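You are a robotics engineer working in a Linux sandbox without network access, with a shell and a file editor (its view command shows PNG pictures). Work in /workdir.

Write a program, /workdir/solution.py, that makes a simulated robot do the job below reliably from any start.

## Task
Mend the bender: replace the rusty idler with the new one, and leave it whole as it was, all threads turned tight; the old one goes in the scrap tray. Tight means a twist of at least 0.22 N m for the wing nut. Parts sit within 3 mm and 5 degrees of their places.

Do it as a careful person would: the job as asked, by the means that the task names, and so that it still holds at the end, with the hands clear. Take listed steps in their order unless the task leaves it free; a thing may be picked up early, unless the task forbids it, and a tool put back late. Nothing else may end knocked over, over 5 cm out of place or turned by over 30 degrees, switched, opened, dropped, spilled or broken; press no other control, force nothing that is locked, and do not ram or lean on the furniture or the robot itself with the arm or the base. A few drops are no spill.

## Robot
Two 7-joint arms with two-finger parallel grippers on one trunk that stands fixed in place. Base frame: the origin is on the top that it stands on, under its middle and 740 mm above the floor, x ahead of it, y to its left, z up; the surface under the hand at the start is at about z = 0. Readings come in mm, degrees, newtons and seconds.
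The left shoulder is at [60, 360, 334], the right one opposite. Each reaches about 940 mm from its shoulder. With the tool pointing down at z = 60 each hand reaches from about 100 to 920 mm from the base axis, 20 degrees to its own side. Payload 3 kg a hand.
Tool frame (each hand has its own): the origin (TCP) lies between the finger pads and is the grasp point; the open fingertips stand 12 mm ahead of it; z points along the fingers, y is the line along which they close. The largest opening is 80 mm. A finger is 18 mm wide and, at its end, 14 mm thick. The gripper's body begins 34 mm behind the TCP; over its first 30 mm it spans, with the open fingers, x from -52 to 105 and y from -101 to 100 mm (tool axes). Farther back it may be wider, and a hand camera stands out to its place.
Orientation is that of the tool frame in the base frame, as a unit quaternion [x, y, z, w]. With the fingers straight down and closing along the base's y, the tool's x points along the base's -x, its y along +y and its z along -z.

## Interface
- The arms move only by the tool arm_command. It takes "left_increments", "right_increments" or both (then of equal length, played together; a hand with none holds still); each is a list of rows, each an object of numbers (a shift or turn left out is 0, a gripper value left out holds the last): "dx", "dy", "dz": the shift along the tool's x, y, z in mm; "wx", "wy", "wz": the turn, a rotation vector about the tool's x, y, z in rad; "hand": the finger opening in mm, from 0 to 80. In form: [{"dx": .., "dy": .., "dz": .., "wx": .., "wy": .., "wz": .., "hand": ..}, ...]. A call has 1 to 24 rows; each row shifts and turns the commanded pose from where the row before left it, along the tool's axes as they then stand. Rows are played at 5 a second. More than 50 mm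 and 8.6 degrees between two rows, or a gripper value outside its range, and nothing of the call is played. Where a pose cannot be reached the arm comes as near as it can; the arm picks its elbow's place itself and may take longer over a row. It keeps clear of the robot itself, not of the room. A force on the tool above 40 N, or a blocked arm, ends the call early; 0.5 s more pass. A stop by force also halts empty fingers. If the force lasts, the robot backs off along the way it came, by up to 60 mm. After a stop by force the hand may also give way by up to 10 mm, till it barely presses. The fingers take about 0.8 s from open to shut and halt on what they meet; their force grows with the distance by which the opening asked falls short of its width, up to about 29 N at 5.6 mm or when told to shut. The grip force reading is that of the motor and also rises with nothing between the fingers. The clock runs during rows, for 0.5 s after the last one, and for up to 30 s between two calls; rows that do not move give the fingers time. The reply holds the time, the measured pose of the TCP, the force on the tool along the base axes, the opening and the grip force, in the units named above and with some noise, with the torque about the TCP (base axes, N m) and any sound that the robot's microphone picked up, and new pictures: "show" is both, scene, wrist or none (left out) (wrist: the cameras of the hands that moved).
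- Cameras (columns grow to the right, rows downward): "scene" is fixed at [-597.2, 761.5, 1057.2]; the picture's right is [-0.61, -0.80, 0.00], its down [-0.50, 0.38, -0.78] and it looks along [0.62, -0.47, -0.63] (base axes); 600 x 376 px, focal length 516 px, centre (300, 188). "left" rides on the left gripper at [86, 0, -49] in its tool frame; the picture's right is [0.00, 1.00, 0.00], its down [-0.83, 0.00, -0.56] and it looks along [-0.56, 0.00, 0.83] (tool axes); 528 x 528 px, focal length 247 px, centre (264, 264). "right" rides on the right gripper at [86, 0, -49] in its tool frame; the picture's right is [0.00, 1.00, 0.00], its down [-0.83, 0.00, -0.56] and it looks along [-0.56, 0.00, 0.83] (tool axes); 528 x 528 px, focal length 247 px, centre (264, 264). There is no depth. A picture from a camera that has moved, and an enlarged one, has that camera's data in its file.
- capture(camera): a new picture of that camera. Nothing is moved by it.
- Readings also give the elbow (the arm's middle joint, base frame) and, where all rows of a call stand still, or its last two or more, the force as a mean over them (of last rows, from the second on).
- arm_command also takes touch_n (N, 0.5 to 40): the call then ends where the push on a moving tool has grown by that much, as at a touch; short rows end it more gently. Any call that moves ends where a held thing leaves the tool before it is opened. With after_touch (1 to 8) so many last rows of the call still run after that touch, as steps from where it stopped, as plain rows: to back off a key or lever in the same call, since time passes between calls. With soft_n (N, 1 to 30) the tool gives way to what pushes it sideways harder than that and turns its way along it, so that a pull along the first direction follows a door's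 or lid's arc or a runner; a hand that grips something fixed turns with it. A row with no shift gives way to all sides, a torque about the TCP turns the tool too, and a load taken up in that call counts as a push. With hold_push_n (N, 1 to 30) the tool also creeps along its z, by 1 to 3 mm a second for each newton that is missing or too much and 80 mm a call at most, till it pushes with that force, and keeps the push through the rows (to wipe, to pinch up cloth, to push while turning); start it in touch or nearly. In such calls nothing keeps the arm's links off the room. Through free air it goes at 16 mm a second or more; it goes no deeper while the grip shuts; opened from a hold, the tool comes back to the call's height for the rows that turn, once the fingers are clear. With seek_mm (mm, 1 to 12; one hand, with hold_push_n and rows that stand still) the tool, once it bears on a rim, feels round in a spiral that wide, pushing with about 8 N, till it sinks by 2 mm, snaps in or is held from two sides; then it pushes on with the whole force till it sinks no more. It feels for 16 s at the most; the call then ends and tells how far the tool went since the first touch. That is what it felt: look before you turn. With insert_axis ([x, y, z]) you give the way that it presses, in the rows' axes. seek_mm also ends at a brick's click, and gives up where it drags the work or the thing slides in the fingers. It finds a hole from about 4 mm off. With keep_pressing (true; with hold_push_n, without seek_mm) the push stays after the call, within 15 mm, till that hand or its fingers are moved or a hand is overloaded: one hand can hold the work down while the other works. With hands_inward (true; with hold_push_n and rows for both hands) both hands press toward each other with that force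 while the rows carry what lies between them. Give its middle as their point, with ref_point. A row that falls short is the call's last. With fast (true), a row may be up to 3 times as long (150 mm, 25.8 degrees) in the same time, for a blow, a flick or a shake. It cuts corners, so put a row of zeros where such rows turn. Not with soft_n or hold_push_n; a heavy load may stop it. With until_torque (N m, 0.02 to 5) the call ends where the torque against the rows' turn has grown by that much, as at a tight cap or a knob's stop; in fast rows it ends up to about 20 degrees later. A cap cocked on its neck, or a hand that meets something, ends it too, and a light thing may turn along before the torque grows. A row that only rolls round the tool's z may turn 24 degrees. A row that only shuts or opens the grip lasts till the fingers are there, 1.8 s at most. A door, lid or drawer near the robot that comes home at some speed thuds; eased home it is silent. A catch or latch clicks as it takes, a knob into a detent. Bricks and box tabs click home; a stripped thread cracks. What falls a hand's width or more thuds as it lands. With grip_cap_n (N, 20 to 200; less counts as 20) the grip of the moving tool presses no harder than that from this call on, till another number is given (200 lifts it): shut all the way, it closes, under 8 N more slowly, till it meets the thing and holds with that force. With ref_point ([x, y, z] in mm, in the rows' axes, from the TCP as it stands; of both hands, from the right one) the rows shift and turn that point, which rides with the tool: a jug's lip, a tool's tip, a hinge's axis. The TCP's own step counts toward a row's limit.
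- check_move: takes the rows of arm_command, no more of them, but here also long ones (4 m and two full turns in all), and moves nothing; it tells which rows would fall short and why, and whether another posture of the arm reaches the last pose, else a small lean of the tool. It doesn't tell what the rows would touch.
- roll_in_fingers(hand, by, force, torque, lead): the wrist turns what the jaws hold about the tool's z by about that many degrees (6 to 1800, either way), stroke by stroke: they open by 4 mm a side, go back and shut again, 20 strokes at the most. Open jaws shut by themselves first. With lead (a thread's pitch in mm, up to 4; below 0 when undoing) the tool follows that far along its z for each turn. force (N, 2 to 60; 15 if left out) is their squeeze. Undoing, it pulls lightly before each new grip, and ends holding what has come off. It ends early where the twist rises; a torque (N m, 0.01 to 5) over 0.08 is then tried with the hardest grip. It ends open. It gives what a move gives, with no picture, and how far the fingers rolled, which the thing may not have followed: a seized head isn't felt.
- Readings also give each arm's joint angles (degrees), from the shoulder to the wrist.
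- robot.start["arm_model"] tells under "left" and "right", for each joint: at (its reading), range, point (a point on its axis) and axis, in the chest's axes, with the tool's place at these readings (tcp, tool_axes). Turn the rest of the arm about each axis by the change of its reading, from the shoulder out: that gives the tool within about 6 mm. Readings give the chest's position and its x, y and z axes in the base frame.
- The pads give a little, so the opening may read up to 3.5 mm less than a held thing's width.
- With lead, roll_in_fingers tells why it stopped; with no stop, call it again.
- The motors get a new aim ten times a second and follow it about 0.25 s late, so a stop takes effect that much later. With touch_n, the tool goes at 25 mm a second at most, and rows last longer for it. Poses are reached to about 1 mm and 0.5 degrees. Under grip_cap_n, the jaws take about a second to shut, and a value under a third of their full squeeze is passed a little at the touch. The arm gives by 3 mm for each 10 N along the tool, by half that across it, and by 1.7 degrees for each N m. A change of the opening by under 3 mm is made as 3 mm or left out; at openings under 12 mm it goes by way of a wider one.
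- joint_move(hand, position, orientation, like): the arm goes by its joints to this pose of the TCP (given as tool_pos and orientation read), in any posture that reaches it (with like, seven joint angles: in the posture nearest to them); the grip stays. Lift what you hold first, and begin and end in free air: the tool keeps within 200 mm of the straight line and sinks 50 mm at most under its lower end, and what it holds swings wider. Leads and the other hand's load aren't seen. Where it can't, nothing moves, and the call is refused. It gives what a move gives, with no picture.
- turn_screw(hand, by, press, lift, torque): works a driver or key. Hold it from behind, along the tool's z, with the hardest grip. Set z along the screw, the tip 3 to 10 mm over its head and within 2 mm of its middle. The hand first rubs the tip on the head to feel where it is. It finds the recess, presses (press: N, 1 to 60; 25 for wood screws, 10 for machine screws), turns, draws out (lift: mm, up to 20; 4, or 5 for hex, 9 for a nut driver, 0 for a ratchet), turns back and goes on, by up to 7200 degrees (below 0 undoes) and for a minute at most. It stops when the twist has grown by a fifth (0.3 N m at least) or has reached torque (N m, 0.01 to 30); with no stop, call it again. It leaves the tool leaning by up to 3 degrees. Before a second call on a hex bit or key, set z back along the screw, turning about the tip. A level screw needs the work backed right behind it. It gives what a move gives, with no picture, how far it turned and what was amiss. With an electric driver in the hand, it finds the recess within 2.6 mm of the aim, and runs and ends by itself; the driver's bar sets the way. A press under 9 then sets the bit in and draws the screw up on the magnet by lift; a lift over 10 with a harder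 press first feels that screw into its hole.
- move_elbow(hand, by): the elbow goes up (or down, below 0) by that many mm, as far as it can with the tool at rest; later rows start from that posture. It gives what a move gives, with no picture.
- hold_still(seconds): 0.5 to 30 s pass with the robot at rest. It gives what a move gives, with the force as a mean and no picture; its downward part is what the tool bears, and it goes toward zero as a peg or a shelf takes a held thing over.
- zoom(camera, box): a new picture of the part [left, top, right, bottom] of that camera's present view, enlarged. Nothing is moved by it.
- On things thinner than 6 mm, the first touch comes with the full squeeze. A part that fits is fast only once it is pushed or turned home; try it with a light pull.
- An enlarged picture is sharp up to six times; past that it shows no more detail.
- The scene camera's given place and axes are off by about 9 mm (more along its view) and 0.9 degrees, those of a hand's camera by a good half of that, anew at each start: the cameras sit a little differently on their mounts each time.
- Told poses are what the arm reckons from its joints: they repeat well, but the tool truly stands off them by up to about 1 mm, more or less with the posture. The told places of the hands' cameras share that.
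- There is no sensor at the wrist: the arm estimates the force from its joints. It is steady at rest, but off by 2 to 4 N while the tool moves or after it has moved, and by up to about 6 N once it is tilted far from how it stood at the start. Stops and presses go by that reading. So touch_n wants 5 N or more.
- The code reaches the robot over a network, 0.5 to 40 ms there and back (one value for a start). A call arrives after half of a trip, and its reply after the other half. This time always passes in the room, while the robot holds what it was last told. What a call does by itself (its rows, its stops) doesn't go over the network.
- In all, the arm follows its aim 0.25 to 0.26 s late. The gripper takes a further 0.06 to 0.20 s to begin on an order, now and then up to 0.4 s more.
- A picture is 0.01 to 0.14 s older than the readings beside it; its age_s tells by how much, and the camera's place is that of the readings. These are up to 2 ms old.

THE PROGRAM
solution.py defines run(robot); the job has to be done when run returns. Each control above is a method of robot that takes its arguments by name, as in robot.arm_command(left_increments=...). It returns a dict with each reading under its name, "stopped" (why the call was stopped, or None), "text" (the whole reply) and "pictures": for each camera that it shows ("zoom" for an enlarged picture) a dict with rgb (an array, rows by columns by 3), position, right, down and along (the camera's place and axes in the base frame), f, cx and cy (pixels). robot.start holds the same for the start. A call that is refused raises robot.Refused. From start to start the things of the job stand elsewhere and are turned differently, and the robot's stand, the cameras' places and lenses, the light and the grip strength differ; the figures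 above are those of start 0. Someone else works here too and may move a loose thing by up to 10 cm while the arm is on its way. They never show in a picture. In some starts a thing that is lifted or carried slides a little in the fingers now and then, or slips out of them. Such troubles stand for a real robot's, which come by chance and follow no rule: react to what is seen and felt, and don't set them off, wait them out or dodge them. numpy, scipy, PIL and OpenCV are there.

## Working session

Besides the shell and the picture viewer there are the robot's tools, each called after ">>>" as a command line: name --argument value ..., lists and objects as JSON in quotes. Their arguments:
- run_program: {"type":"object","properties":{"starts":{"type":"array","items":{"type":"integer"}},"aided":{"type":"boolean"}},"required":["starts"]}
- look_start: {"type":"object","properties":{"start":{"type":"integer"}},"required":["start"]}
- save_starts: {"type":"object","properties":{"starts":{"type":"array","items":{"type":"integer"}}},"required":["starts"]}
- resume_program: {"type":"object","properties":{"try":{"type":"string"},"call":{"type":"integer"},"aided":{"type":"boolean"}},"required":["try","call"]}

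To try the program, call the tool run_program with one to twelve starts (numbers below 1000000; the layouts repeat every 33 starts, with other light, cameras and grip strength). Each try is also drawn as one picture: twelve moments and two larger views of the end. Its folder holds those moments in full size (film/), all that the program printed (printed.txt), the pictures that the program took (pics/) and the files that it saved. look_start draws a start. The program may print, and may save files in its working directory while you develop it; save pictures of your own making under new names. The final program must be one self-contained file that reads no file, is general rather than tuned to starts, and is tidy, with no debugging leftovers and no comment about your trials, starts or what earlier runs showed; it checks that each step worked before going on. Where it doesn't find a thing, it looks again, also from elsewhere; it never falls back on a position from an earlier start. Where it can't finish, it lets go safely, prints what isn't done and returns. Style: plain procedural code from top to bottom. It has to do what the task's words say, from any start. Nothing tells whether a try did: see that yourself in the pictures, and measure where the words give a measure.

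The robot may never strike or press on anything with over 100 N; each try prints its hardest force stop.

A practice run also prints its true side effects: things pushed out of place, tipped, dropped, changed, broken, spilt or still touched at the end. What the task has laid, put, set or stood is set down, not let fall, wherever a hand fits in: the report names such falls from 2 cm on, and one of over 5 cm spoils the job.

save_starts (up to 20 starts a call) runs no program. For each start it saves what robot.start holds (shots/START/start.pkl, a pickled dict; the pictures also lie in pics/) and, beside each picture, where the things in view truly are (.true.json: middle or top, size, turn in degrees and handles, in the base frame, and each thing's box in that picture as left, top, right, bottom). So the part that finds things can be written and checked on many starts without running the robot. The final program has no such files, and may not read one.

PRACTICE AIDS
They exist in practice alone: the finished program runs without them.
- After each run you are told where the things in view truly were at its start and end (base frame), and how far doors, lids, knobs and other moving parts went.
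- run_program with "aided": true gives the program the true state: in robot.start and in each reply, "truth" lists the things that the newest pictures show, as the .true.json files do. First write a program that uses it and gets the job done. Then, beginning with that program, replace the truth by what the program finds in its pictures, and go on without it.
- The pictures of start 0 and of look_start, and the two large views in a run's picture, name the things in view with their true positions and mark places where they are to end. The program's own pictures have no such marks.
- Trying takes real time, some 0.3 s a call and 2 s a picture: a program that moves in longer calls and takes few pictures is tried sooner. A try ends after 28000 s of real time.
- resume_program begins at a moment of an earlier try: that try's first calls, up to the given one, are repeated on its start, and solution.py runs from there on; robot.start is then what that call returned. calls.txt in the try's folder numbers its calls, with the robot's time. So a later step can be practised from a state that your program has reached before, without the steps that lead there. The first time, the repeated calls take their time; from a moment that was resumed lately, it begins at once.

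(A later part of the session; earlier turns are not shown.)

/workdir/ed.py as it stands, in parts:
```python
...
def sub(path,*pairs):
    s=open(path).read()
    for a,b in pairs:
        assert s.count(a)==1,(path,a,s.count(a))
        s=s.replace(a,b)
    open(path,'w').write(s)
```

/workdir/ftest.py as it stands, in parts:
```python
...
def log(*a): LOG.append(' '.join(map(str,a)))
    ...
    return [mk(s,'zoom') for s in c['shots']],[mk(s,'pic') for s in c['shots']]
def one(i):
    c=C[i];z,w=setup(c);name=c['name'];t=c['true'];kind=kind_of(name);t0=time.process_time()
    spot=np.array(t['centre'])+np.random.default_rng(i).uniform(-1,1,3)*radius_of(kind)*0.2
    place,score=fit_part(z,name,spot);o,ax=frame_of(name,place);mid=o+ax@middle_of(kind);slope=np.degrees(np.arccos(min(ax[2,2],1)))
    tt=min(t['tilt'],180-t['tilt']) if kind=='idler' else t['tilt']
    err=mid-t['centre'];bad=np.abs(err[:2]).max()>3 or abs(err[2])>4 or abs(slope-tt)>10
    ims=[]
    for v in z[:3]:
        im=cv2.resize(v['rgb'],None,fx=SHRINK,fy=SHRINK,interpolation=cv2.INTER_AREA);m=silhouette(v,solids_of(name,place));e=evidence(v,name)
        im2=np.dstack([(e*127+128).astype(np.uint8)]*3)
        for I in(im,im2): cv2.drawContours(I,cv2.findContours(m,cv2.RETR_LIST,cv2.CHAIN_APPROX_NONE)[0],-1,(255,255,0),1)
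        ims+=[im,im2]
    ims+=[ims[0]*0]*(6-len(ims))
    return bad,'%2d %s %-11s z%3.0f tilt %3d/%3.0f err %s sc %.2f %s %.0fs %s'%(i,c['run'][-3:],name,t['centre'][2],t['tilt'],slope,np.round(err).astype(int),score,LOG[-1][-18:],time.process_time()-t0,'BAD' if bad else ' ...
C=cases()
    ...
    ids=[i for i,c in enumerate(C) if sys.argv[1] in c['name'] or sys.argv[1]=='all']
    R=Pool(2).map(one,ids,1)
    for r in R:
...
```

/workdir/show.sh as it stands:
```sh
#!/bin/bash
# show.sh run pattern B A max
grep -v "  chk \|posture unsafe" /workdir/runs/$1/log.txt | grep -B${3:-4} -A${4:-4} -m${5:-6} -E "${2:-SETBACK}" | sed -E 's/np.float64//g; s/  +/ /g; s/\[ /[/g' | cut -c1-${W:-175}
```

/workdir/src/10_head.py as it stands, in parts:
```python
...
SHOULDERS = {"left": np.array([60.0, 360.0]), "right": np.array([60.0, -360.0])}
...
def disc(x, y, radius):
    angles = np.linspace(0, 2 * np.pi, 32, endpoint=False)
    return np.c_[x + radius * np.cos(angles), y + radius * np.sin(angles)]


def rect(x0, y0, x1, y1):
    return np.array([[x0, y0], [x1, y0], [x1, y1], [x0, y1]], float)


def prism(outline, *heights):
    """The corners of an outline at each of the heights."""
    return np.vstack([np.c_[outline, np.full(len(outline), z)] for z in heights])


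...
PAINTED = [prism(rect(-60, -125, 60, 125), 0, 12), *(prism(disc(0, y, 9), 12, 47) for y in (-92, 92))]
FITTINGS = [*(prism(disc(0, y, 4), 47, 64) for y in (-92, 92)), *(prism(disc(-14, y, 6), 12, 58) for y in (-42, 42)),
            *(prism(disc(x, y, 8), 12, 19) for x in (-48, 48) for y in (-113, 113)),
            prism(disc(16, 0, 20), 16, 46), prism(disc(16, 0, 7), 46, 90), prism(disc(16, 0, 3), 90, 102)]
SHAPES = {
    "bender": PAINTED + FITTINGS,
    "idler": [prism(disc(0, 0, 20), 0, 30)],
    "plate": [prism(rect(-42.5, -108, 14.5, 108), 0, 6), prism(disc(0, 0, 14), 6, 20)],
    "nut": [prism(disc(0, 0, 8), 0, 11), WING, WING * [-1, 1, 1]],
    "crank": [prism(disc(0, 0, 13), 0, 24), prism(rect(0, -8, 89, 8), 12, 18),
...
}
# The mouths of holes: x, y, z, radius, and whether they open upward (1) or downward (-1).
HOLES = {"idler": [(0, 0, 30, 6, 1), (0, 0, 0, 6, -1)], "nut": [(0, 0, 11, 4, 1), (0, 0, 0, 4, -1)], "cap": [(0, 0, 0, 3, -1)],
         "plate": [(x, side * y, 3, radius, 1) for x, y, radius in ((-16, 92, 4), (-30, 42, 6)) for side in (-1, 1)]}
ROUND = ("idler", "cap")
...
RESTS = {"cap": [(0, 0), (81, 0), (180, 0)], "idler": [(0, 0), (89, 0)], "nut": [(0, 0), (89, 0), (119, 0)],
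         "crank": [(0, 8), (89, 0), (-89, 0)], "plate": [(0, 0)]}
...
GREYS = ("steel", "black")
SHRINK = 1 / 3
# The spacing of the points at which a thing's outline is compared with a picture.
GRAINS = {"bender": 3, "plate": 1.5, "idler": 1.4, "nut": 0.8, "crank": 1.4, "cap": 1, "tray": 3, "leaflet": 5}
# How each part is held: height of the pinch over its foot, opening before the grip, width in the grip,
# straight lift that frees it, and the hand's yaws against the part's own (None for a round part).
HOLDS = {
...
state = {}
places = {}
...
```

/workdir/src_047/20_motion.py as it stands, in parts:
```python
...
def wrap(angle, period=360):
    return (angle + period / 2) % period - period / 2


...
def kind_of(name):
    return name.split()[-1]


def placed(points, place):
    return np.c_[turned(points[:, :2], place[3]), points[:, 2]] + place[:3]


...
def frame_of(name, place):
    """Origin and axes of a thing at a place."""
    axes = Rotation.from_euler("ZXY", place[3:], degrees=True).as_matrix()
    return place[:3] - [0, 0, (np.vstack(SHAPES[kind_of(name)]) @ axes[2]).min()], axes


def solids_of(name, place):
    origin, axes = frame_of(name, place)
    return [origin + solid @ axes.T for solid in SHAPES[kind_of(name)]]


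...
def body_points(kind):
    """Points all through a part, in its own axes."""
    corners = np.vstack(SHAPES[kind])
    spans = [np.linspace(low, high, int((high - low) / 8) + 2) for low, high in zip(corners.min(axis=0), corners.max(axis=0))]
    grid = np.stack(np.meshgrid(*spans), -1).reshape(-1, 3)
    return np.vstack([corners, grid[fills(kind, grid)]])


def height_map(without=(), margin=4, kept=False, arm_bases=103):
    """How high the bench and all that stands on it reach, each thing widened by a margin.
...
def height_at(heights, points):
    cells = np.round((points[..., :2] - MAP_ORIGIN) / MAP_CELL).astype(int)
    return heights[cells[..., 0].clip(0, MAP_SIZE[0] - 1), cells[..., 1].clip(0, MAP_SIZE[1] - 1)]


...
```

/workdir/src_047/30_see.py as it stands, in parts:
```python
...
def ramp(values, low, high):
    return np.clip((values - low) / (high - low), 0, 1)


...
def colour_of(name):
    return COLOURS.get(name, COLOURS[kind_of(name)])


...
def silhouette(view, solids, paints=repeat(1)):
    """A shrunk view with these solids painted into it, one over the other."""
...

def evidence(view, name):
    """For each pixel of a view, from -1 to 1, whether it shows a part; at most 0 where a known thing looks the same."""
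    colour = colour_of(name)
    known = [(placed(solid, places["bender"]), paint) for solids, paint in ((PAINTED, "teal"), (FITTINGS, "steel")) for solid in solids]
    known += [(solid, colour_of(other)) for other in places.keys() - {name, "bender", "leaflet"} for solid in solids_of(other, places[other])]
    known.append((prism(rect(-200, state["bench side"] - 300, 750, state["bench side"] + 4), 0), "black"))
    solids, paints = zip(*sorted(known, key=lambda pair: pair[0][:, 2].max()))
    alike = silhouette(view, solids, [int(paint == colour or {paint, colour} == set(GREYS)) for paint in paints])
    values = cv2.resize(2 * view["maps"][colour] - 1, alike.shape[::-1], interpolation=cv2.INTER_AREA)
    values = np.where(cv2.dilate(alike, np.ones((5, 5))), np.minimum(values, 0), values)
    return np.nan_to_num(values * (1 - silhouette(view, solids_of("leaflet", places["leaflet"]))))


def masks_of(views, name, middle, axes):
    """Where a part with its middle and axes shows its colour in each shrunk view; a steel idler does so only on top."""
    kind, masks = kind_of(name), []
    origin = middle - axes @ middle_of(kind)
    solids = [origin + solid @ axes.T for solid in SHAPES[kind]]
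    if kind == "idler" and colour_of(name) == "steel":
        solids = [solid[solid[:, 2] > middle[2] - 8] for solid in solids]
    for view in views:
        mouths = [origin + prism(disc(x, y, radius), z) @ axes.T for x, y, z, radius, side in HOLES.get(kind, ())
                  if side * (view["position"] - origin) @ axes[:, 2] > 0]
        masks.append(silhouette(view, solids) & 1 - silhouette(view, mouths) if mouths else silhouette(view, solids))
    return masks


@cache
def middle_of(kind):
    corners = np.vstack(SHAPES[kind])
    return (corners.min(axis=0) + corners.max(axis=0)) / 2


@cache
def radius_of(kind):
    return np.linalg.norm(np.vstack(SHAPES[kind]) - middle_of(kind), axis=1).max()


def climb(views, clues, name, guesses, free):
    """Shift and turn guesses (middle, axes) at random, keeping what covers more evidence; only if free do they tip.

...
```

View /tmp/m.png

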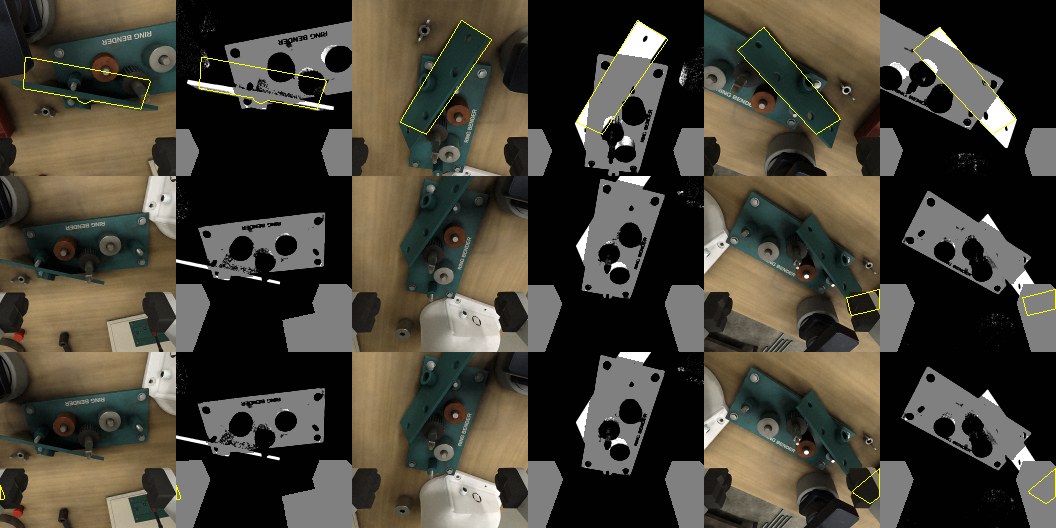

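```bash
cd /workdir; python3 - <<'E'
from ed import sub
s=open('src/30_see.py').read()
a=s.index('def evidence(');
s=s[:a]+'''def evidence(view, name):
    """For each pixel of a shrunk view, from -1 to 1, whether it shows a part, and whether it shows an edge.

    Where a known thing looks the same as the part, the first is at most 0.
    """
    colour = colour_of(name)
    known = [(placed(solid, places["bender"]), paint) for solids, paint in ((PAINTED, "teal"), (FITTINGS, "steel")) for solid in solids]
    known += [(solid, colour_of(other)) for other in places.keys() - {name, "bender", "leaflet"} for solid in solids_of(other, places[other])]
    known += [(solid, "steel") for solid in TRUNK]
    known.append((prism(rect(-200, state["bench side"] - 300, 750, state["bench side"] + 4), 0), "black"))
    solids, paints = zip(*sorted(known, key=lambda pair: pair[0][:, 2].max()))
    alike = silhouette(view, solids, [int(paint == colour or {paint, colour} == set(GREYS)) for paint in paints])
    values, rgb = (cv2.resize(image, alike.shape[::-1], interpolation=cv2.INTER_AREA) for image in (2 * view["maps"][colour] - 1, view["rgb"]))
    values = np.where(cv2.dilate(alike, np.ones((5, 5))), np.minimum(values, 0), values)
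    edges = ramp(np.hypot(*np.gradient(np.log(rgb[..., 1] + np.float32(8)))), 0.02, 0.08) - 0.3
    in_sight = np.isfinite(values) & (silhouette(view, solids_of("leaflet", places["leaflet"])) == 0)
    return np.where(in_sight, values, 0), np.where(in_sight, edges, 0)


def masks_of(views, name, middle, axes):
    """Where a part shows its colour in each shrunk view, each of its solids by its number; a steel idler does so only on top."""
    kind, masks = kind_of(name), []
    origin = middle - axes @ middle_of(kind)
    solids = sorted((origin + solid @ axes.T for solid in SHAPES[kind]), key=lambda solid: solid[:, 2].mean())
    if kind == "idler" and colour_of(name) == "steel":
        solids = [solid[solid[:, 2] > middle[2] - 8] for solid in solids]
    for view in views:
        mouths = [origin + prism(disc(x, y, radius), z) @ axes.T for x, y, z, radius, side in HOLES.get(kind, ())
                  if side * (view["position"] - origin) @ axes[:, 2] > 0]
        masks.append(silhouette(view, solids + mouths, [*range(1, len(solids) + 1), *[0] * len(mouths)]))
    return masks


@cache
def middle_of(kind):
    corners = np.vstack(SHAPES[kind])
    return (corners.min(axis=0) + corners.max(axis=0)) / 2


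@cache
def radius_of(kind):
    return np.linalg.norm(np.vstack(SHAPES[kind]) - middle_of(kind), axis=1).max()


def total(values, mask):
    return cv2.mean(values, mask)[0] * cv2.countNonZero(mask)


def climb(views, clues, name, guesses, free):
    """Shift and turn guesses (middle, axes) at random, keeping what covers more evidence; only if free do they tip.

    A part has to rest on what lies under it. At first, what speaks against a guess counts for little.
    Returns the best guesses, each after the evidence that it covers.
    """
    kind, random = kind_of(name), np.random.default_rng(0)
    heights = height_map(without=[name, "leaflet"], margin=2)

    def rated(middle, axes):
        points = middle + (body_points(kind) - middle_of(kind)) @ axes.T
        floors, lowest = height_at(heights, points), points[:, 2].min()
        middle = middle + [0, 0, np.clip(lowest, min(floors.min(), 12), min(floors.max() + 2, 105)) - lowest]
        covered = sum(total(values, mask) + EDGE_WEIGHT.get(kind, 0) * total(edges, cv2.morphologyEx(mask, cv2.MORPH_GRADIENT, CROSS))
                      for (values, edges), mask in zip(softened, masks_of(views, name, middle, axes)))
        return covered * (kind != "plate" or axes[2, 2] > 0), middle, axes

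    for keep, tries, size, doubt in STAGES:
        softened = [(np.maximum(values, -doubt), edges) for values, edges in clues]
        best = sorted((rated(*guess) for guess in guesses), key=lambda entry: -entry[0])[:keep]
        for index, _ in product(range(len(best)), range(tries)):
            step = random.normal(size=6) * size * (random.random(6) < 0.5) * [1, 1, 1, free, free, 1]
            _, middle, axes = best[index]
            trial = rated(middle + step[:3] * radius_of(kind) / 2, Rotation.from_rotvec(step[3:]).as_matrix() @ axes)
            best[index] = max(best[index], trial, key=lambda entry: entry[0])
        guesses = [entry[1:] for entry in best]
    return max(best, key=lambda entry: entry[0])


def fit_part(views, name, spot):
    """The place, in any attitude, at which a part near a spot best fits close views, and its score up to 1."""
    kind, clues = kind_of(name), [evidence(view, name) for view in views]
    rests = [[(spot, frame_of(name, np.array([0, 0, 0, yaw, *rest]))[1]) for yaw in range(0, 360, 15)] for rest in RESTS[kind]]
    upright_fit, *fallen_fits = (climb(views, clues, name, guesses, False) for guesses in rests)
    anyhow = climb(views, clues, name, [(spot, axes) for axes in Rotation.random(400, random_state=0).as_matrix()], True)
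    guesses = [fitted[1:] for fitted in (upright_fit, *fallen_fits, anyhow)]
    free_fit = climb(views, clues, name, 3 * [(middle, axes * flip) for middle, axes in guesses for flip in (1, [-1, -1, 1])], True)
    tipped = np.degrees(np.arccos(np.clip(free_fit[2][2] @ upright_fit[2][2], -1, 1)))
    stands = tipped < 3 or upright_fit[0] > free_fit[0] * (0.97 if tipped < 20 and kind != "plate" else 0.99)
    _, middle, axes = upright_fit if stands else free_fit
    masks = [np.sign(mask) for mask in masks_of(views, name, middle, axes)]
    rims = [cv2.dilate(mask, np.ones((25, 25))) - cv2.dilate(mask, np.ones((9, 9))) for mask in masks]
    inside, outside = (np.mean([total(np.uint8(values > 0), area) / (total(np.where(values, 1, 0.3), area) + 1)
                                for (values, _), area in zip(clues, areas)]) for areas in (masks, rims))
    axes = axes * [1, -1, -1] if kind == "idler" and axes[2, 2] < 0 else axes
    origin, turns = middle - axes @ middle_of(kind), Rotation.from_matrix(axes).as_euler("ZXY", degrees=True)
    lowest = origin[2] + (np.vstack(SHAPES[kind]) @ axes[2]).min()
    log('   fit %s up/free %.2f sc %.2f' % (name, upright_fit[0] / max(free_fit[0], 1), inside - outside))
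    return np.r_[origin[:2], lowest * (lowest > 3), turns[0], RESTS[kind][0] if stands else turns[1:]], inside - outside
'''
open('src/30_see.py','w').write(s)
sub('src/10_head.py',('''# The mouths of holes''','''# The pale parts of the robot that stand on the bench.
TRUNK = [prism(disc(0, 0, 52), 0, 70), prism(rect(-30, -26, 80, 26), 70, 122),
         *(solid for x, y in SHOULDERS.values() for solid in (prism(disc(x, y, 80), 0, 150), prism(rect(x - 155, y - 96, x + 10, y + 96), 0, 20)))]
# The mouths of holes'''),
('''         "plate": [(x, side * y, 3, radius, 1) for x, y, radius in ((-16, 92, 4), (-30, 42, 6)) for side in (-1, 1)]}''',
'''         "plate": [(0, 0, 20, 7, 1), *((x, side * y, 3, radius, 1) for x, y, radius in ((-16, 92, 4), (-30, 42, 6)) for side in (-1, 1))]}'''),
('SHRINK = 1 / 3\n','''SHRINK = 1 / 3
EDGE_WEIGHT = {"plate": 1.0}
CROSS = np.ones((2, 2), np.uint8)
STAGES = ((24, 40, 0.25, 0.3), (10, 80, 0.15, 0.6), (4, 120, 0.07, 1), (2, 150, 0.025, 1))
'''))
sub('ftest.py',("e=evidence(v,name)","e,e2=evidence(v,name);e=e+e2*0.5"),("(e*127+128)","(e*80+110)"),
("or abs(slope-tt)>10\n","or abs(slope-tt)>10 or (kind=='plate' and abs(wrap(np.degrees(np.arctan2(-ax[0,1],ax[1,1]))-t['yaw']-90))>6)\n"),
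("def one(i):\n    c=C[i];","def one(i):\n    c=C[i%1000];"),
("    R=Pool(2)","    import os;ids=[i+1000*k for i in ids for k in range(int(os.environ.get('N',1)))];exec(os.environ.get('X',''))\n    R=Pool(2)"))
E
time N=2 python3 ftest.py plate v
```

```text
 6 132 plate       z 10 tilt   0/  0 err [1 2 0] sc 0.96 /free 1.00 sc 0.96 6s 
1006 132 plate       z 10 tilt   0/  0 err [1 2 0] sc 0.96 /free 1.00 sc 0.96 6s 
 7 132 plate       z 34 tilt   4/  5 err [ 0  1 -4] sc 0.90 /free 0.97 sc 0.90 6s BAD
1007 132 plate       z 34 tilt   4/  5 err [ 0  0 -3] sc 0.89 /free 0.98 sc 0.89 6s 
15 134 plate       z 10 tilt   0/  0 err [ 2 -1  0] sc 0.79 /free 1.00 sc 0.79 6s 
1015 134 plate       z 10 tilt   0/  0 err [ 2 -1  0] sc 0.80 /free 1.00 sc 0.80 6s 
24 136 plate       z 41 tilt  38/ 41 err [0 0 0] sc 0.76 /free 0.82 sc 0.76 6s 
1024 136 plate       z 41 tilt  38/ 40 err [-1 -1 -2] sc 0.76 /free 0.82 sc 0.76 6s 
34 153 plate       z 40 tilt  16/ 15 err [-1  0 -2] sc 0.85 /free 0.83 sc 0.85 6s 
1034 153 plate       z 40 tilt  16/ 14 err [ 0  0 -3] sc 0.85 /free 0.84 sc 0.85 6s 
44 155 plate       z 48 tilt   8/  9 err [ 0 -1 -3] sc 0.83 /free 0.95 sc 0.83 6s 
1044 155 plate       z 48 tilt   8/  8 err [-1  0 -4] sc 0.83 /free 0.95 sc 0.83 6s 
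59 158 plate       z 37 tilt  15/ 13 err [-1  0 -3] sc 0.96 /free 0.86 sc 0.96 6s 
1059 158 plate       z 37 tilt  15/ 14 err [-1  1 -2] sc 0.95 /free 0.87 sc 0.95 6s 
69 163 plate       z 18 tilt  14/ 11 err [-1  1 -2] sc 0.91 /free 0.98 sc 0.91 6s 
1069 163 plate       z 18 tilt  14/ 10 err [-1  1 -2] sc 0.91 /free 0.98 sc 0.91 6s 
76 246 plate       z 43 tilt  54/ 56 err [ 0  0 -3] sc 0.57 /free 0.30 sc 0.57 6s 
1076 246 plate       z 43 tilt  54/ 57 err [ 0  0 -3] sc 0.58 /free 0.30 sc 0.58 6s 
77 246 plate       z 43 tilt  54/ 54 err [ 0 -1 -2] sc 0.39 free -0.44 sc 0.39 6s 
1077 246 plate       z 43 tilt  54/ 54 err [ -42 -123   -9] sc 0.51 free -0.34 sc 0.51 5s BAD
78 246 plate       z 43 tilt  54/ 54 err [ 0  0 -1] sc 0.39 free -0.29 sc 0.39 6s 
1078 246 plate       z 43 tilt  54/ 79 err [ -8 -63  64] sc 0.28 free -0.52 sc 0.28 5s BAD
bad 3 of 22 scores of good [0.39 0.39 0.57 0.58 0.76 0.76 0.79 0.8 ]
real	1m8.171s
user	2m13.653s
sys	0m0.883s
```

```bash
cd /workdir; time python3 ftest.py all | cut -c1-120; X='EDGE_WEIGHT.update(nut=1.5,cap=1.5,idler=1.5,crank=1)' python3 ftest.py all | cut -c1-120
```

```text
 7 132 plate       z 34 tilt   4/  5 err [ 0  1 -4] sc 0.90 /free 0.97 sc 0.90 7s BAD
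11 134 cap         z 24 tilt 180/  0 err [  0   0 -14] sc 0.89 /free 1.00 sc 0.89 5s BAD
65 163 crank       z 14 tilt 113/102 err [-2 -1 -1] sc 0.80 /free 0.28 sc 0.80 5s BAD
72 198 crank       z 30 tilt   9/  8 err [  8 -12   0] sc 0.00 /free 0.00 sc 0.00 3s BAD
74 209 far nut     z 12 tilt   0/  0 err [3 0 0] sc 0.00 /free 0.00 sc 0.00 6s BAD
bad 5 of 80 scores of good [0.39 0.39 0.39 0.54 0.57 0.59 0.62 0.64]
 7 132 plate       z 34 tilt   4/  5 err [ 0  1 -4] sc 0.90 /free 0.97 sc 0.90 6s BAD
72 198 crank       z 30 tilt   9/  8 err [  8 -12   0] sc 0.00 /free 0.00 sc 0.00 3s BAD
74 209 far nut     z 12 tilt   0/  0 err [3 0 0] sc 0.00 /free 0.00 sc 0.00 6s BAD
bad 3 of 80 scores of good [0.39 0.39 0.39 0.55 0.57 0.59 0.62 0.64]
real	3m44.839s
user	7m18.969s
sys	0m2.554s
```

View /tmp/m.png

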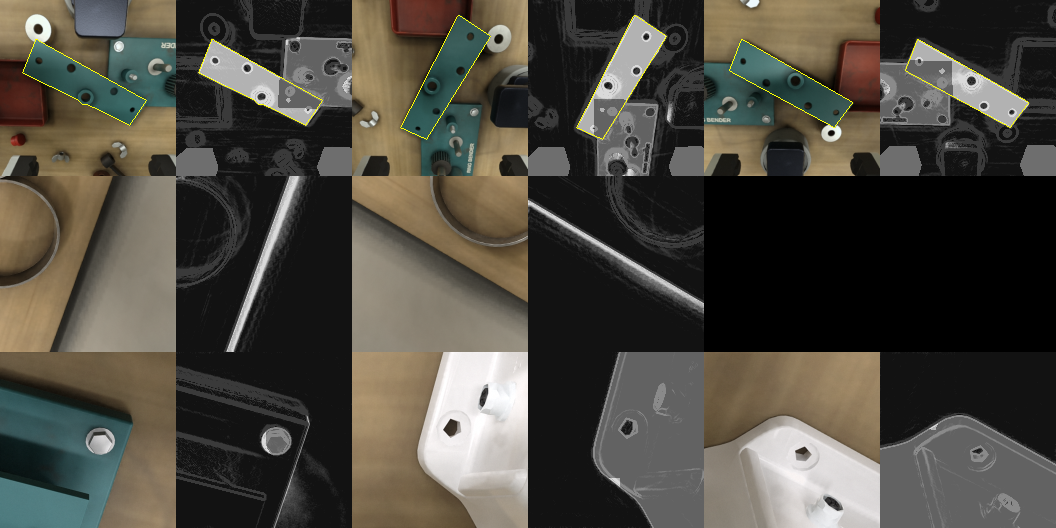

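```bash
cd /workdir; ./show.sh 047_start247 "STOP|SETBACK" 3 1 6; echo; ./show.sh 047_start253 "STOP|SETBACK" 3 1 6 | grep -v "until\|twist" | head -40
```

```text
set rusty idler gap 0.0 763 [175.6 -150.6 19. 31.2 19.9] F -1.9 0.5 8.7 Tz 0.04 w 40.0 [41, 10, 17, 169, 18, 20, 9] 
tray [-1.5 15.8 0. 0.1 0. 0. ] 0.37
== done 5 put the rusty idler in the scrap tray cpu 3.2 t 766.1
posture 772 [532.7 645.7 355.6 55.4 9. ] F 0.2 1.6 0.7 Tz 0.01 w 79.9 [27, 1, -67, 115, 32, 70, 0] STOP (left hand): the force on the tool passed its limit at 46 N (the readin
grip left [105.6 508.3 15. 42.9 40. ] [60, 15, 0, 0]
SETBACK the left hand did not get through: stopped in row 6 (left hand): the force on the tool passed its limit at 48 N (the readings are from after the stop); the commanded p
 784 [330.8 -400.3 329.3 0.2 0.2] F -3.0 0.7 1.5 Tz 0.02 w 59.9 [-40, -59, 27, 161, 23, 77, -31] STOP in row 6 (left hand): the force on the tool passed its limit at 48 N (th 
SETBACK the left hand did not get through: stopped in row 6 (left hand): the force on the tool passed its limit at 40 N (the readings are from after the stop); the commanded p
 786 [330.9 -400.7 329.5 0.2 0.2] F -1.4 1.1 0.1 Tz 0.0 w 59.9 [-40, -59, 27, 161, 23, 77, -31] STOP in row 6 (left hand): the force on the tool passed its limit at 40 N (th 
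posture 790 [456. 719. 355.2 51.4 0.2] F -0.4 1.5 -0.8 Tz -0.04 w 79.9 [59, 14, -106, 118, 14, 67, -1] 
--
stroke -44 53.9 1400 [119.8 242.1 65.9 -95. 32. ] F -7.0 3.3 -0.1 Tz -0.29 w 15.9 [51, 47, 47, 120, 66, -31, 100] 
 twist -0.12 True
 grasp -87 1406 [120.5 241.8 66.4 -27.3 32.3] F -5.8 -1.0 1.5 Tz -0.09 w 38.6 [52, 36, 29, 118, 36, 26, 70] 
stroke -62 53.7 1411 [119.5 241.2 66.2 -89.7 32.3] F -4.2 0.5 -1.6 Tz -0.24 w 38.6 [48, 47, 50, 121, 66, -29, 94] STOP in row 17 (right hand): the torque grew by the amount as
stroke -3 53.6 1412 [119.5 241.2 66.2 -92.5 32.3] F -0.5 -0.2 -0.3 Tz -0.17 w 38.6 [49, 47, 48, 122, 65, -30, 99] 

 swing 837 [136.5 149.6 157.4 89.9 -0.1] F -1.4 0.6 -0.2 Tz 0.07 w 49.5 [75, 10, 6, 134, -1, 36, -8] 
grip right [179.6 -14.8 12. 95.9 32. ] [52, 12, 0, 0]
look far nut [179.6 -14.8 0. 80.9 0. 0. ] [-0.8 -0.5 0. -8.6 0. 0. ] 0.78
SETBACK the fingers did not close on the far nut
 846 [180.2 -15.4 12.6 87.2 31.7] F 0.9 0.2 -0.2 Tz 0.14 w 0.0 [76, 25, -3, 138, -8, 48, -7] 
--
stroke -14 53.0 1269 [120.3 241.2 65.7 -94.6 31.8] F -2.7 1.1 1.4 Tz -0.26 w 38.0 [51, 47, 47, 120, 67, -30, 99] 
 grasp 14 1275 [120.3 241.5 65.3 -28.8 32. ] F -0.4 1.9 1.4 Tz -0.29 w 15.5 [52, 36, 28, 119, 37, 25, 70] 
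stroke -26 52.9 1278 [120.2 241.7 65.2 -55. 31.9] F -1.2 0.3 2.1 Tz -0.21 w 15.8 [53, 36, 34, 124, 54, 5, 79] STOP in row 8 (right hand): the torque grew by the amount asked; 
stroke -7 52.9 1280 [120.1 242.1 65.2 -61.9 32.1] F -1.6 4.7 2.7 Tz 0.36 w 16.0 [52, 37, 36, 124, 59, -1, 81] 
SETBACK the right hand did not get through: out of reach
 1283 [119.9 241.6 67.2 -28.7 32. ] F -1.7 -0.4 1.0 Tz 0.01 w 52.0 [53, 35, 28, 119, 37, 26, 71] 
--
 swing 1309 [153.1 219.9 148. -34.7 32. ] F -2.4 -1.2 1.2 Tz -0.26 w 80.0 [42, 23, 36, 126, 37, 29, 77] 
range [32. -94.7 -28.7]
 grasp -19 1317 [120.1 241.8 64.4 -28.4 32. ] F -0.4 0.0 1.8 Tz -0.09 w 15.5 [48, 37, 33, 119, 31, 24, 74] 
stroke -38 52.9 1320 [120.2 242.2 64.8 -66.3 32.2] F -2.2 1.5 0.8 Tz 0.1 w 16.0 [49, 39, 40, 125, 54, -5, 88] STOP in row 11 (right hand): the torque grew by the amount asked;
stroke -7 52.8 1321 [120.3 242.4 64.7 -73.2 31.9] F 1.8 7.2 0.7 Tz 0.68 w 16.5 [50, 40, 41, 124, 58, -11, 91] 
--
 grasp -20 1465 [119.8 57.3 68.8 239.9 0.1] F 0.2 0.0 1.7 Tz 0.01 w 15.8 [61, 12, 18, 152, -14, 17, -148] 
stroke -99 55.6 1468 [119.8 57.8 68.5 140.5 0. ] F -1.5 0.7 1.2 Tz -0.1 w 15.8 [82, 12, 0, 152, 0, 17, -59] 
 grasp 80 1473 [119.4 57.4 67.1 220.2 -0.2] F -2.6 1.1 0.9 Tz 0.07 w 37.0 [66, 12, 13, 152, -9, 16, -132] 
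stroke -51 55.4 1475 [120.1 57.6 68.5 169.6 0.5] F -1.6 -1.3 1.9 Tz -0.03 w 19.2 [75, 12, 6, 152, -5, 17, -84] STOP in row 8 (right hand): the held thing left the tool; the co
stroke -29 55.3 1478 [120.1 57.6 68.4 140.7 0.1] F -0.9 -0.2 3.4 Tz -0.05 w 15.5 [79, 12, 2, 152, -2, 17, -58] 
 grasp -20 1483 [120. 57.5 67.4 240.9 0.2] F -0.2 0.5 0.9 Tz -0.11 w 15.8 [60, 13, 19, 151, -14, 17, -149] 
stroke -100 55.0 1486 [120.1 57.8 67.1 140.8 0. ] F -1.3 1.1 0.0 Tz -0.16 w 15.8 [79, 12, 2, 152, -2, 16, -58] 
 grasp 80 1490 [118.7 56.4 66.8 220.9 -0.5] F -2.1 -0.4 3.4 Tz -0.05 w 16.0 [64, 12, 15, 152, -10, 17, -132] STOP in row 1 (right hand): the force on the tool passed its limit
stroke -80 54.5 1493 [118.4 58.7 66.6 140.8 -0.1] F -2.8 8.4 0.2 Tz -0.03 w 15.8 [78, 12, 4, 152, -3, 16, -57] 
```

```bash
cd /workdir; for s in 253 259 232 240; do echo == $s; W=150 ./show.sh 047_start$s "did not close" 2 12 1 | grep -v swing; done; echo == 239;  W=150 ./show.sh 047_start239 "does not snap" 16 8 1 | grep -v swing
```

```text
== 253
grip right [179.6 -14.8 12. 95.9 32. ] [52, 12, 0, 0]
look far nut [179.6 -14.8 0. 80.9 0. 0. ] [-0.8 -0.5 0. -8.6 0. 0. ] 0.78
SETBACK the fingers did not close on the far nut
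 846 [180.2 -15.4 12.6 87.2 31.7] F 0.9 0.2 -0.2 Tz 0.14 w 0.0 [76, 25, -3, 138, -8, 48, -7] 
locate tray [160.9 -170. 0. 0.1 0. 0. ] 0.53
 on seat [119.9 241.7 53. 113. 0. 0. ] 0.05
 fit far nut up/free 1.00 sc 0.61
 close 3 [252.6 -58.7 11.5] 0.47 [252.8 -58.5 11.5] 0.61 slope 0
search far nut [179.6 -14.8 0. 72.3 0. 0. ] 3 [252.8 -58.5 0. -107.7 0. 0. ] TRUE [([254, -58, 12], 71, 0), ([330, -150, 12], 99, 0)]
grip right [252.8 -58.5 12. 57.3 32. ] [52, 12, 0, 0]
look far nut [252.8 -58.5 0. -107.7 0. 0. ] [-0.6 -0.1 0. -0.7 0. 0. ] 0.77
took far nut 920 [252.3 -58.3 11.8 56.7 32. ] F 1.0 0.5 1.7 Tz -0.02 w 15.8 [44, 26, 12, 138, -7, 49, 6] 
 lifted 923 [252.2 -57.9 27.7 56.7 32. ] F 1.4 0.4 -1.1 Tz -0.13 w 15.8 [44, 23, 12, 139, -6, 51, 6] 
== 259
grip right [179.7 -14.6 12. -26.9 32. ] [52, 12, 0, 0]
look far nut [179.7 -14.6 0. -41.9 0. 0. ] [-1.4 0.5 0. -5.5 0. 0. ] 0.76
SETBACK the fingers did not close on the far nut
 882 [180.2 -14.1 12.3 -32.2 32. ] F 0.8 0.7 -0.2 Tz 0.1 w 0.0 [67, 20, -2, 150, 83, 32, 17] 
locate tray [160. -169.1 0. 0.7 0. 0. ] 0.53
 on seat [118.3 242.6 53. 126.1 0. 0. ] 0.06
 fit far nut up/free 1.00 sc 0.65
 close 3 [234.3 3.1 11.5] 0.46 [234.9 3.4 11.5] 0.65 slope 0
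search far nut [179.7 -14.6 0. -47.4 0. 0. ] 3 [234.9 3.4 0. -152.6 0. 0. ] TRUE [([236, 3, 12], 28, 0), ([330, -151, 12], 104, 0)]
grip right [234.9 3.4 12. 12.4 32. ] [52, 12, 0, 0]
look far nut [234.9 3.4 0. -152.6 0. 0. ] [-0.5 0.2 0. 0.7 0. 0. ] 0.78
took far nut 959 [234.2 3.5 12. 13.1 32. ] F -0.4 4.1 0.8 Tz 0.19 w 15.8 [68, 27, -10, 135, 36, 49, 13] 
 lifted 961 [234. 4.5 28.2 13.1 32. ] F 0.8 1.5 -1.1 Tz -0.05 w 15.8 [68, 25, -10, 136, 35, 50, 15] 
== 232
grip right [176.6 326.8 15. 152.4 -35. ] [60, 15, 0, 0]
look new idler [176.6 326.8 0. 0. 0. 0. ] [1. -0.3 0. 0. 0. 0. ] 0.60
SETBACK the fingers did not close on the new idler
 776 [178.3 326.6 14.9 152.3 -34.7] F 0.6 0.4 1.4 Tz -0.05 w 0.0 [42, 60, 38, 94, 4, 32, -93] 
posture 785 [455.6 718.6 355.8 51.5 -0.2] F 1.1 0.5 0.1 Tz 0.05 w 80.1 [61, 14, -107, 118, 14, 67, -1] 
locate tray [161.6 -169.3 0. 0. 0. 0. ] 0.52
 on seat [105.5 107.9 16. 0. 0. 0. ] 0.01
== 240
grip right [224.8 45.5 7. 145.9 0. ] [54, 7, 0, 0]
look cap [224.8 45.5 0. 0. 0. 0. ] [2.3 -1.7 0. 0. 0. 0. ] 0.44
SETBACK the fingers did not close on the cap
 1652 [224.5 45.5 6.5 146.3 -0.1] F -0.3 -1.8 1.6 Tz 0.1 w 0.0 [58, 25, 7, 146, -15, 10, -67] 
 on seat None 0.00
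 fit cap up/free 1.00 sc 0.90
 close 3 [205. -10.3 9.5] 0.56 [204.6 -10.2 9.5] 0.90 slope 0
search cap [224.8 45.5 0. 0. 0. 0. ] 3 [204.6 -10.2 0. -117. 0. 0. ] TRUE [([205, -11, 10], -85, 0)]
grip right [204.6 -10.2 7. 112.5 0. ] [54, 7, 0, 0]
look cap [204.6 -10.2 0. -117. 0. 0. ] [0.5 -2. 0. 0. 0. 0. ] 0.45
took cap 1715 [205.1 -12.3 6.6 112.4 0.3] F 0.9 -0.6 1.9 Tz 0.03 w 24.6 [68, 21, -1, 157, 0, 3, -44] 
 lifted 1717 [205. -11.4 22.6 112.4 0.3] F 0.5 -2.0 0.9 Tz -0.03 w 24.6 [68, 17, -1, 157, -1, 6, -44] 
slide cap gap 9.4 1723 [135.8 150.4 108.4 126.8 -0.2] F -0.4 -1.6 3.9 Tz -0.07 w 24.6 [76, 16, 5, 134, -2, 30, -44] 
 seek 1730 [138.8 149.3 100.1 126.7 -0.5] F 0.0 -2.1 3.8 Tz -0.03 w 24.6 [75, 17, 5, 135, -2, 28, -44] STOP in row 4 (right hand): it sank and bears a
== 239
== done 10 fit the crank cpu 0.4 t 1528.3
posture refused [70.6 3.7 18.1 135.6 -24.9 40.8 -80.4] it found no way there; nothing moved
grip right [209.5 -14.3 7. 105.6 0. ] [54, 7, 0, 0]
look cap [209.5 -14.3 0. 0. 0. 0. ] [-0.3 -2.7 0. 0. 0. 0. ] 0.50
took cap 1539 [208.9 -17. 6.9 105.3 -0.2] F -0.2 0.2 1.1 Tz -0.08 w 24.8 [55, 21, 5, 156, -28, 3, -18] 
 lifted 1542 [209.4 -17.9 22.9 105.3 -0.2] F 1.0 0.6 1.0 Tz -0.09 w 24.8 [51, 18, 9, 157, -26, 6, -20] 
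slide cap gap 9.9 1548 [134.7 151. 108.9 126.8 -0.2] F -2.2 -0.9 3.2 Tz -0.17 w 24.8 [49, 19, 31, 134, -19, 31, -32] 
 seek 1551 [136.9 148.8 99. 127. -0.3] F -0.6 1.4 3.6 Tz 0.07 w 24.8 [49, 20, 30, 134, -20, 30, -31] STOP in row 4 (right hand): it sank and bears aga
slide cap gap 0.0 1554 [136.9 148.8 99. 127. -0.3] F -0.6 -0.7 5.6 Tz 0.1 w 24.8 [49, 20, 30, 134, -20, 30, -31] 
 press 1554 [136.9 149. 99.1 127. -0.3] F -1.0 -2.9 10.9 Tz 0.09 w 24.8 [49, 20, 30, 134, -20, 30, -31] 
 press 1555 [137.1 149.1 99.1 127. -0.3] F -1.7 -6.0 15.5 Tz 0.07 w 24.8 [49, 20, 31, 134, -20, 30, -32] 
 press 1556 [137.1 149.1 99. 127. -0.4] F -2.1 -7.9 20.9 Tz 0.08 w 24.8 [49, 20, 31, 134, -20, 30, -32] 
 press 1557 [137.1 149.2 99. 127. -0.4] F -2.4 -10.1 26.6 Tz 0.08 w 24.8 [49, 20, 31, 134, -20, 30, -32] 
 press 1558 [137. 149.4 98.5 127.1 -0.6] F -2.4 -11.7 29.7 Tz 0.08 w 24.5 [49, 20, 30, 134, -20, 29, -32] 
 press 1559 [136.8 149.5 98.6 127.1 -0.6] F -2.7 -14.6 36.4 Tz 0.07 w 24.5 [49, 20, 30, 134, -20, 29, -32] 
 press 1560 [136.8 149.4 98.5 127.1 -0.6] F -1.1 -13.9 38.5 Tz 0.09 w 24.5 [49, 20, 30, 134, -20, 29, -32] 
SETBACK the cap does not snap on
 1560 [136.8 149.4 98.5 127.1 -0.6] F -1.1 -13.9 38.5 Tz 0.09 w 24.5 [49, 20, 30, 134, -20, 29, -32] 
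 lifted 1563 [136.6 148.6 122.7 127. -0.3] F -2.2 -0.6 -0.2 Tz -0.16 w 24.4 [47, 17, 33, 134, -16, 32, -34] ['heard: pop']
set cap gap -1.7 1575 [300.4 -134.5 6.4 -11.7 -0.4] F 0.2 -0.4 4.2 Tz 0.12 w 24.4 [45, 18, -2, 164, -2, -3, 57] 
locate tray [161.7 -168.9 0. 0.1 0. 0. ] 0.51
 on seat None 0.00
 fit cap up/free 1.00 sc 0.75
 close 3 [301.1 -135. 9.5] 0.53 [301.7 -135. 9.5] 0.75 slope 0
search cap [300.4 -134.5 0. 0. 0. 0. ] 3 [301.7 -135. 0. 176. 0. 0. ] TRUE [([302, -135, 10], 132, 0)]
```

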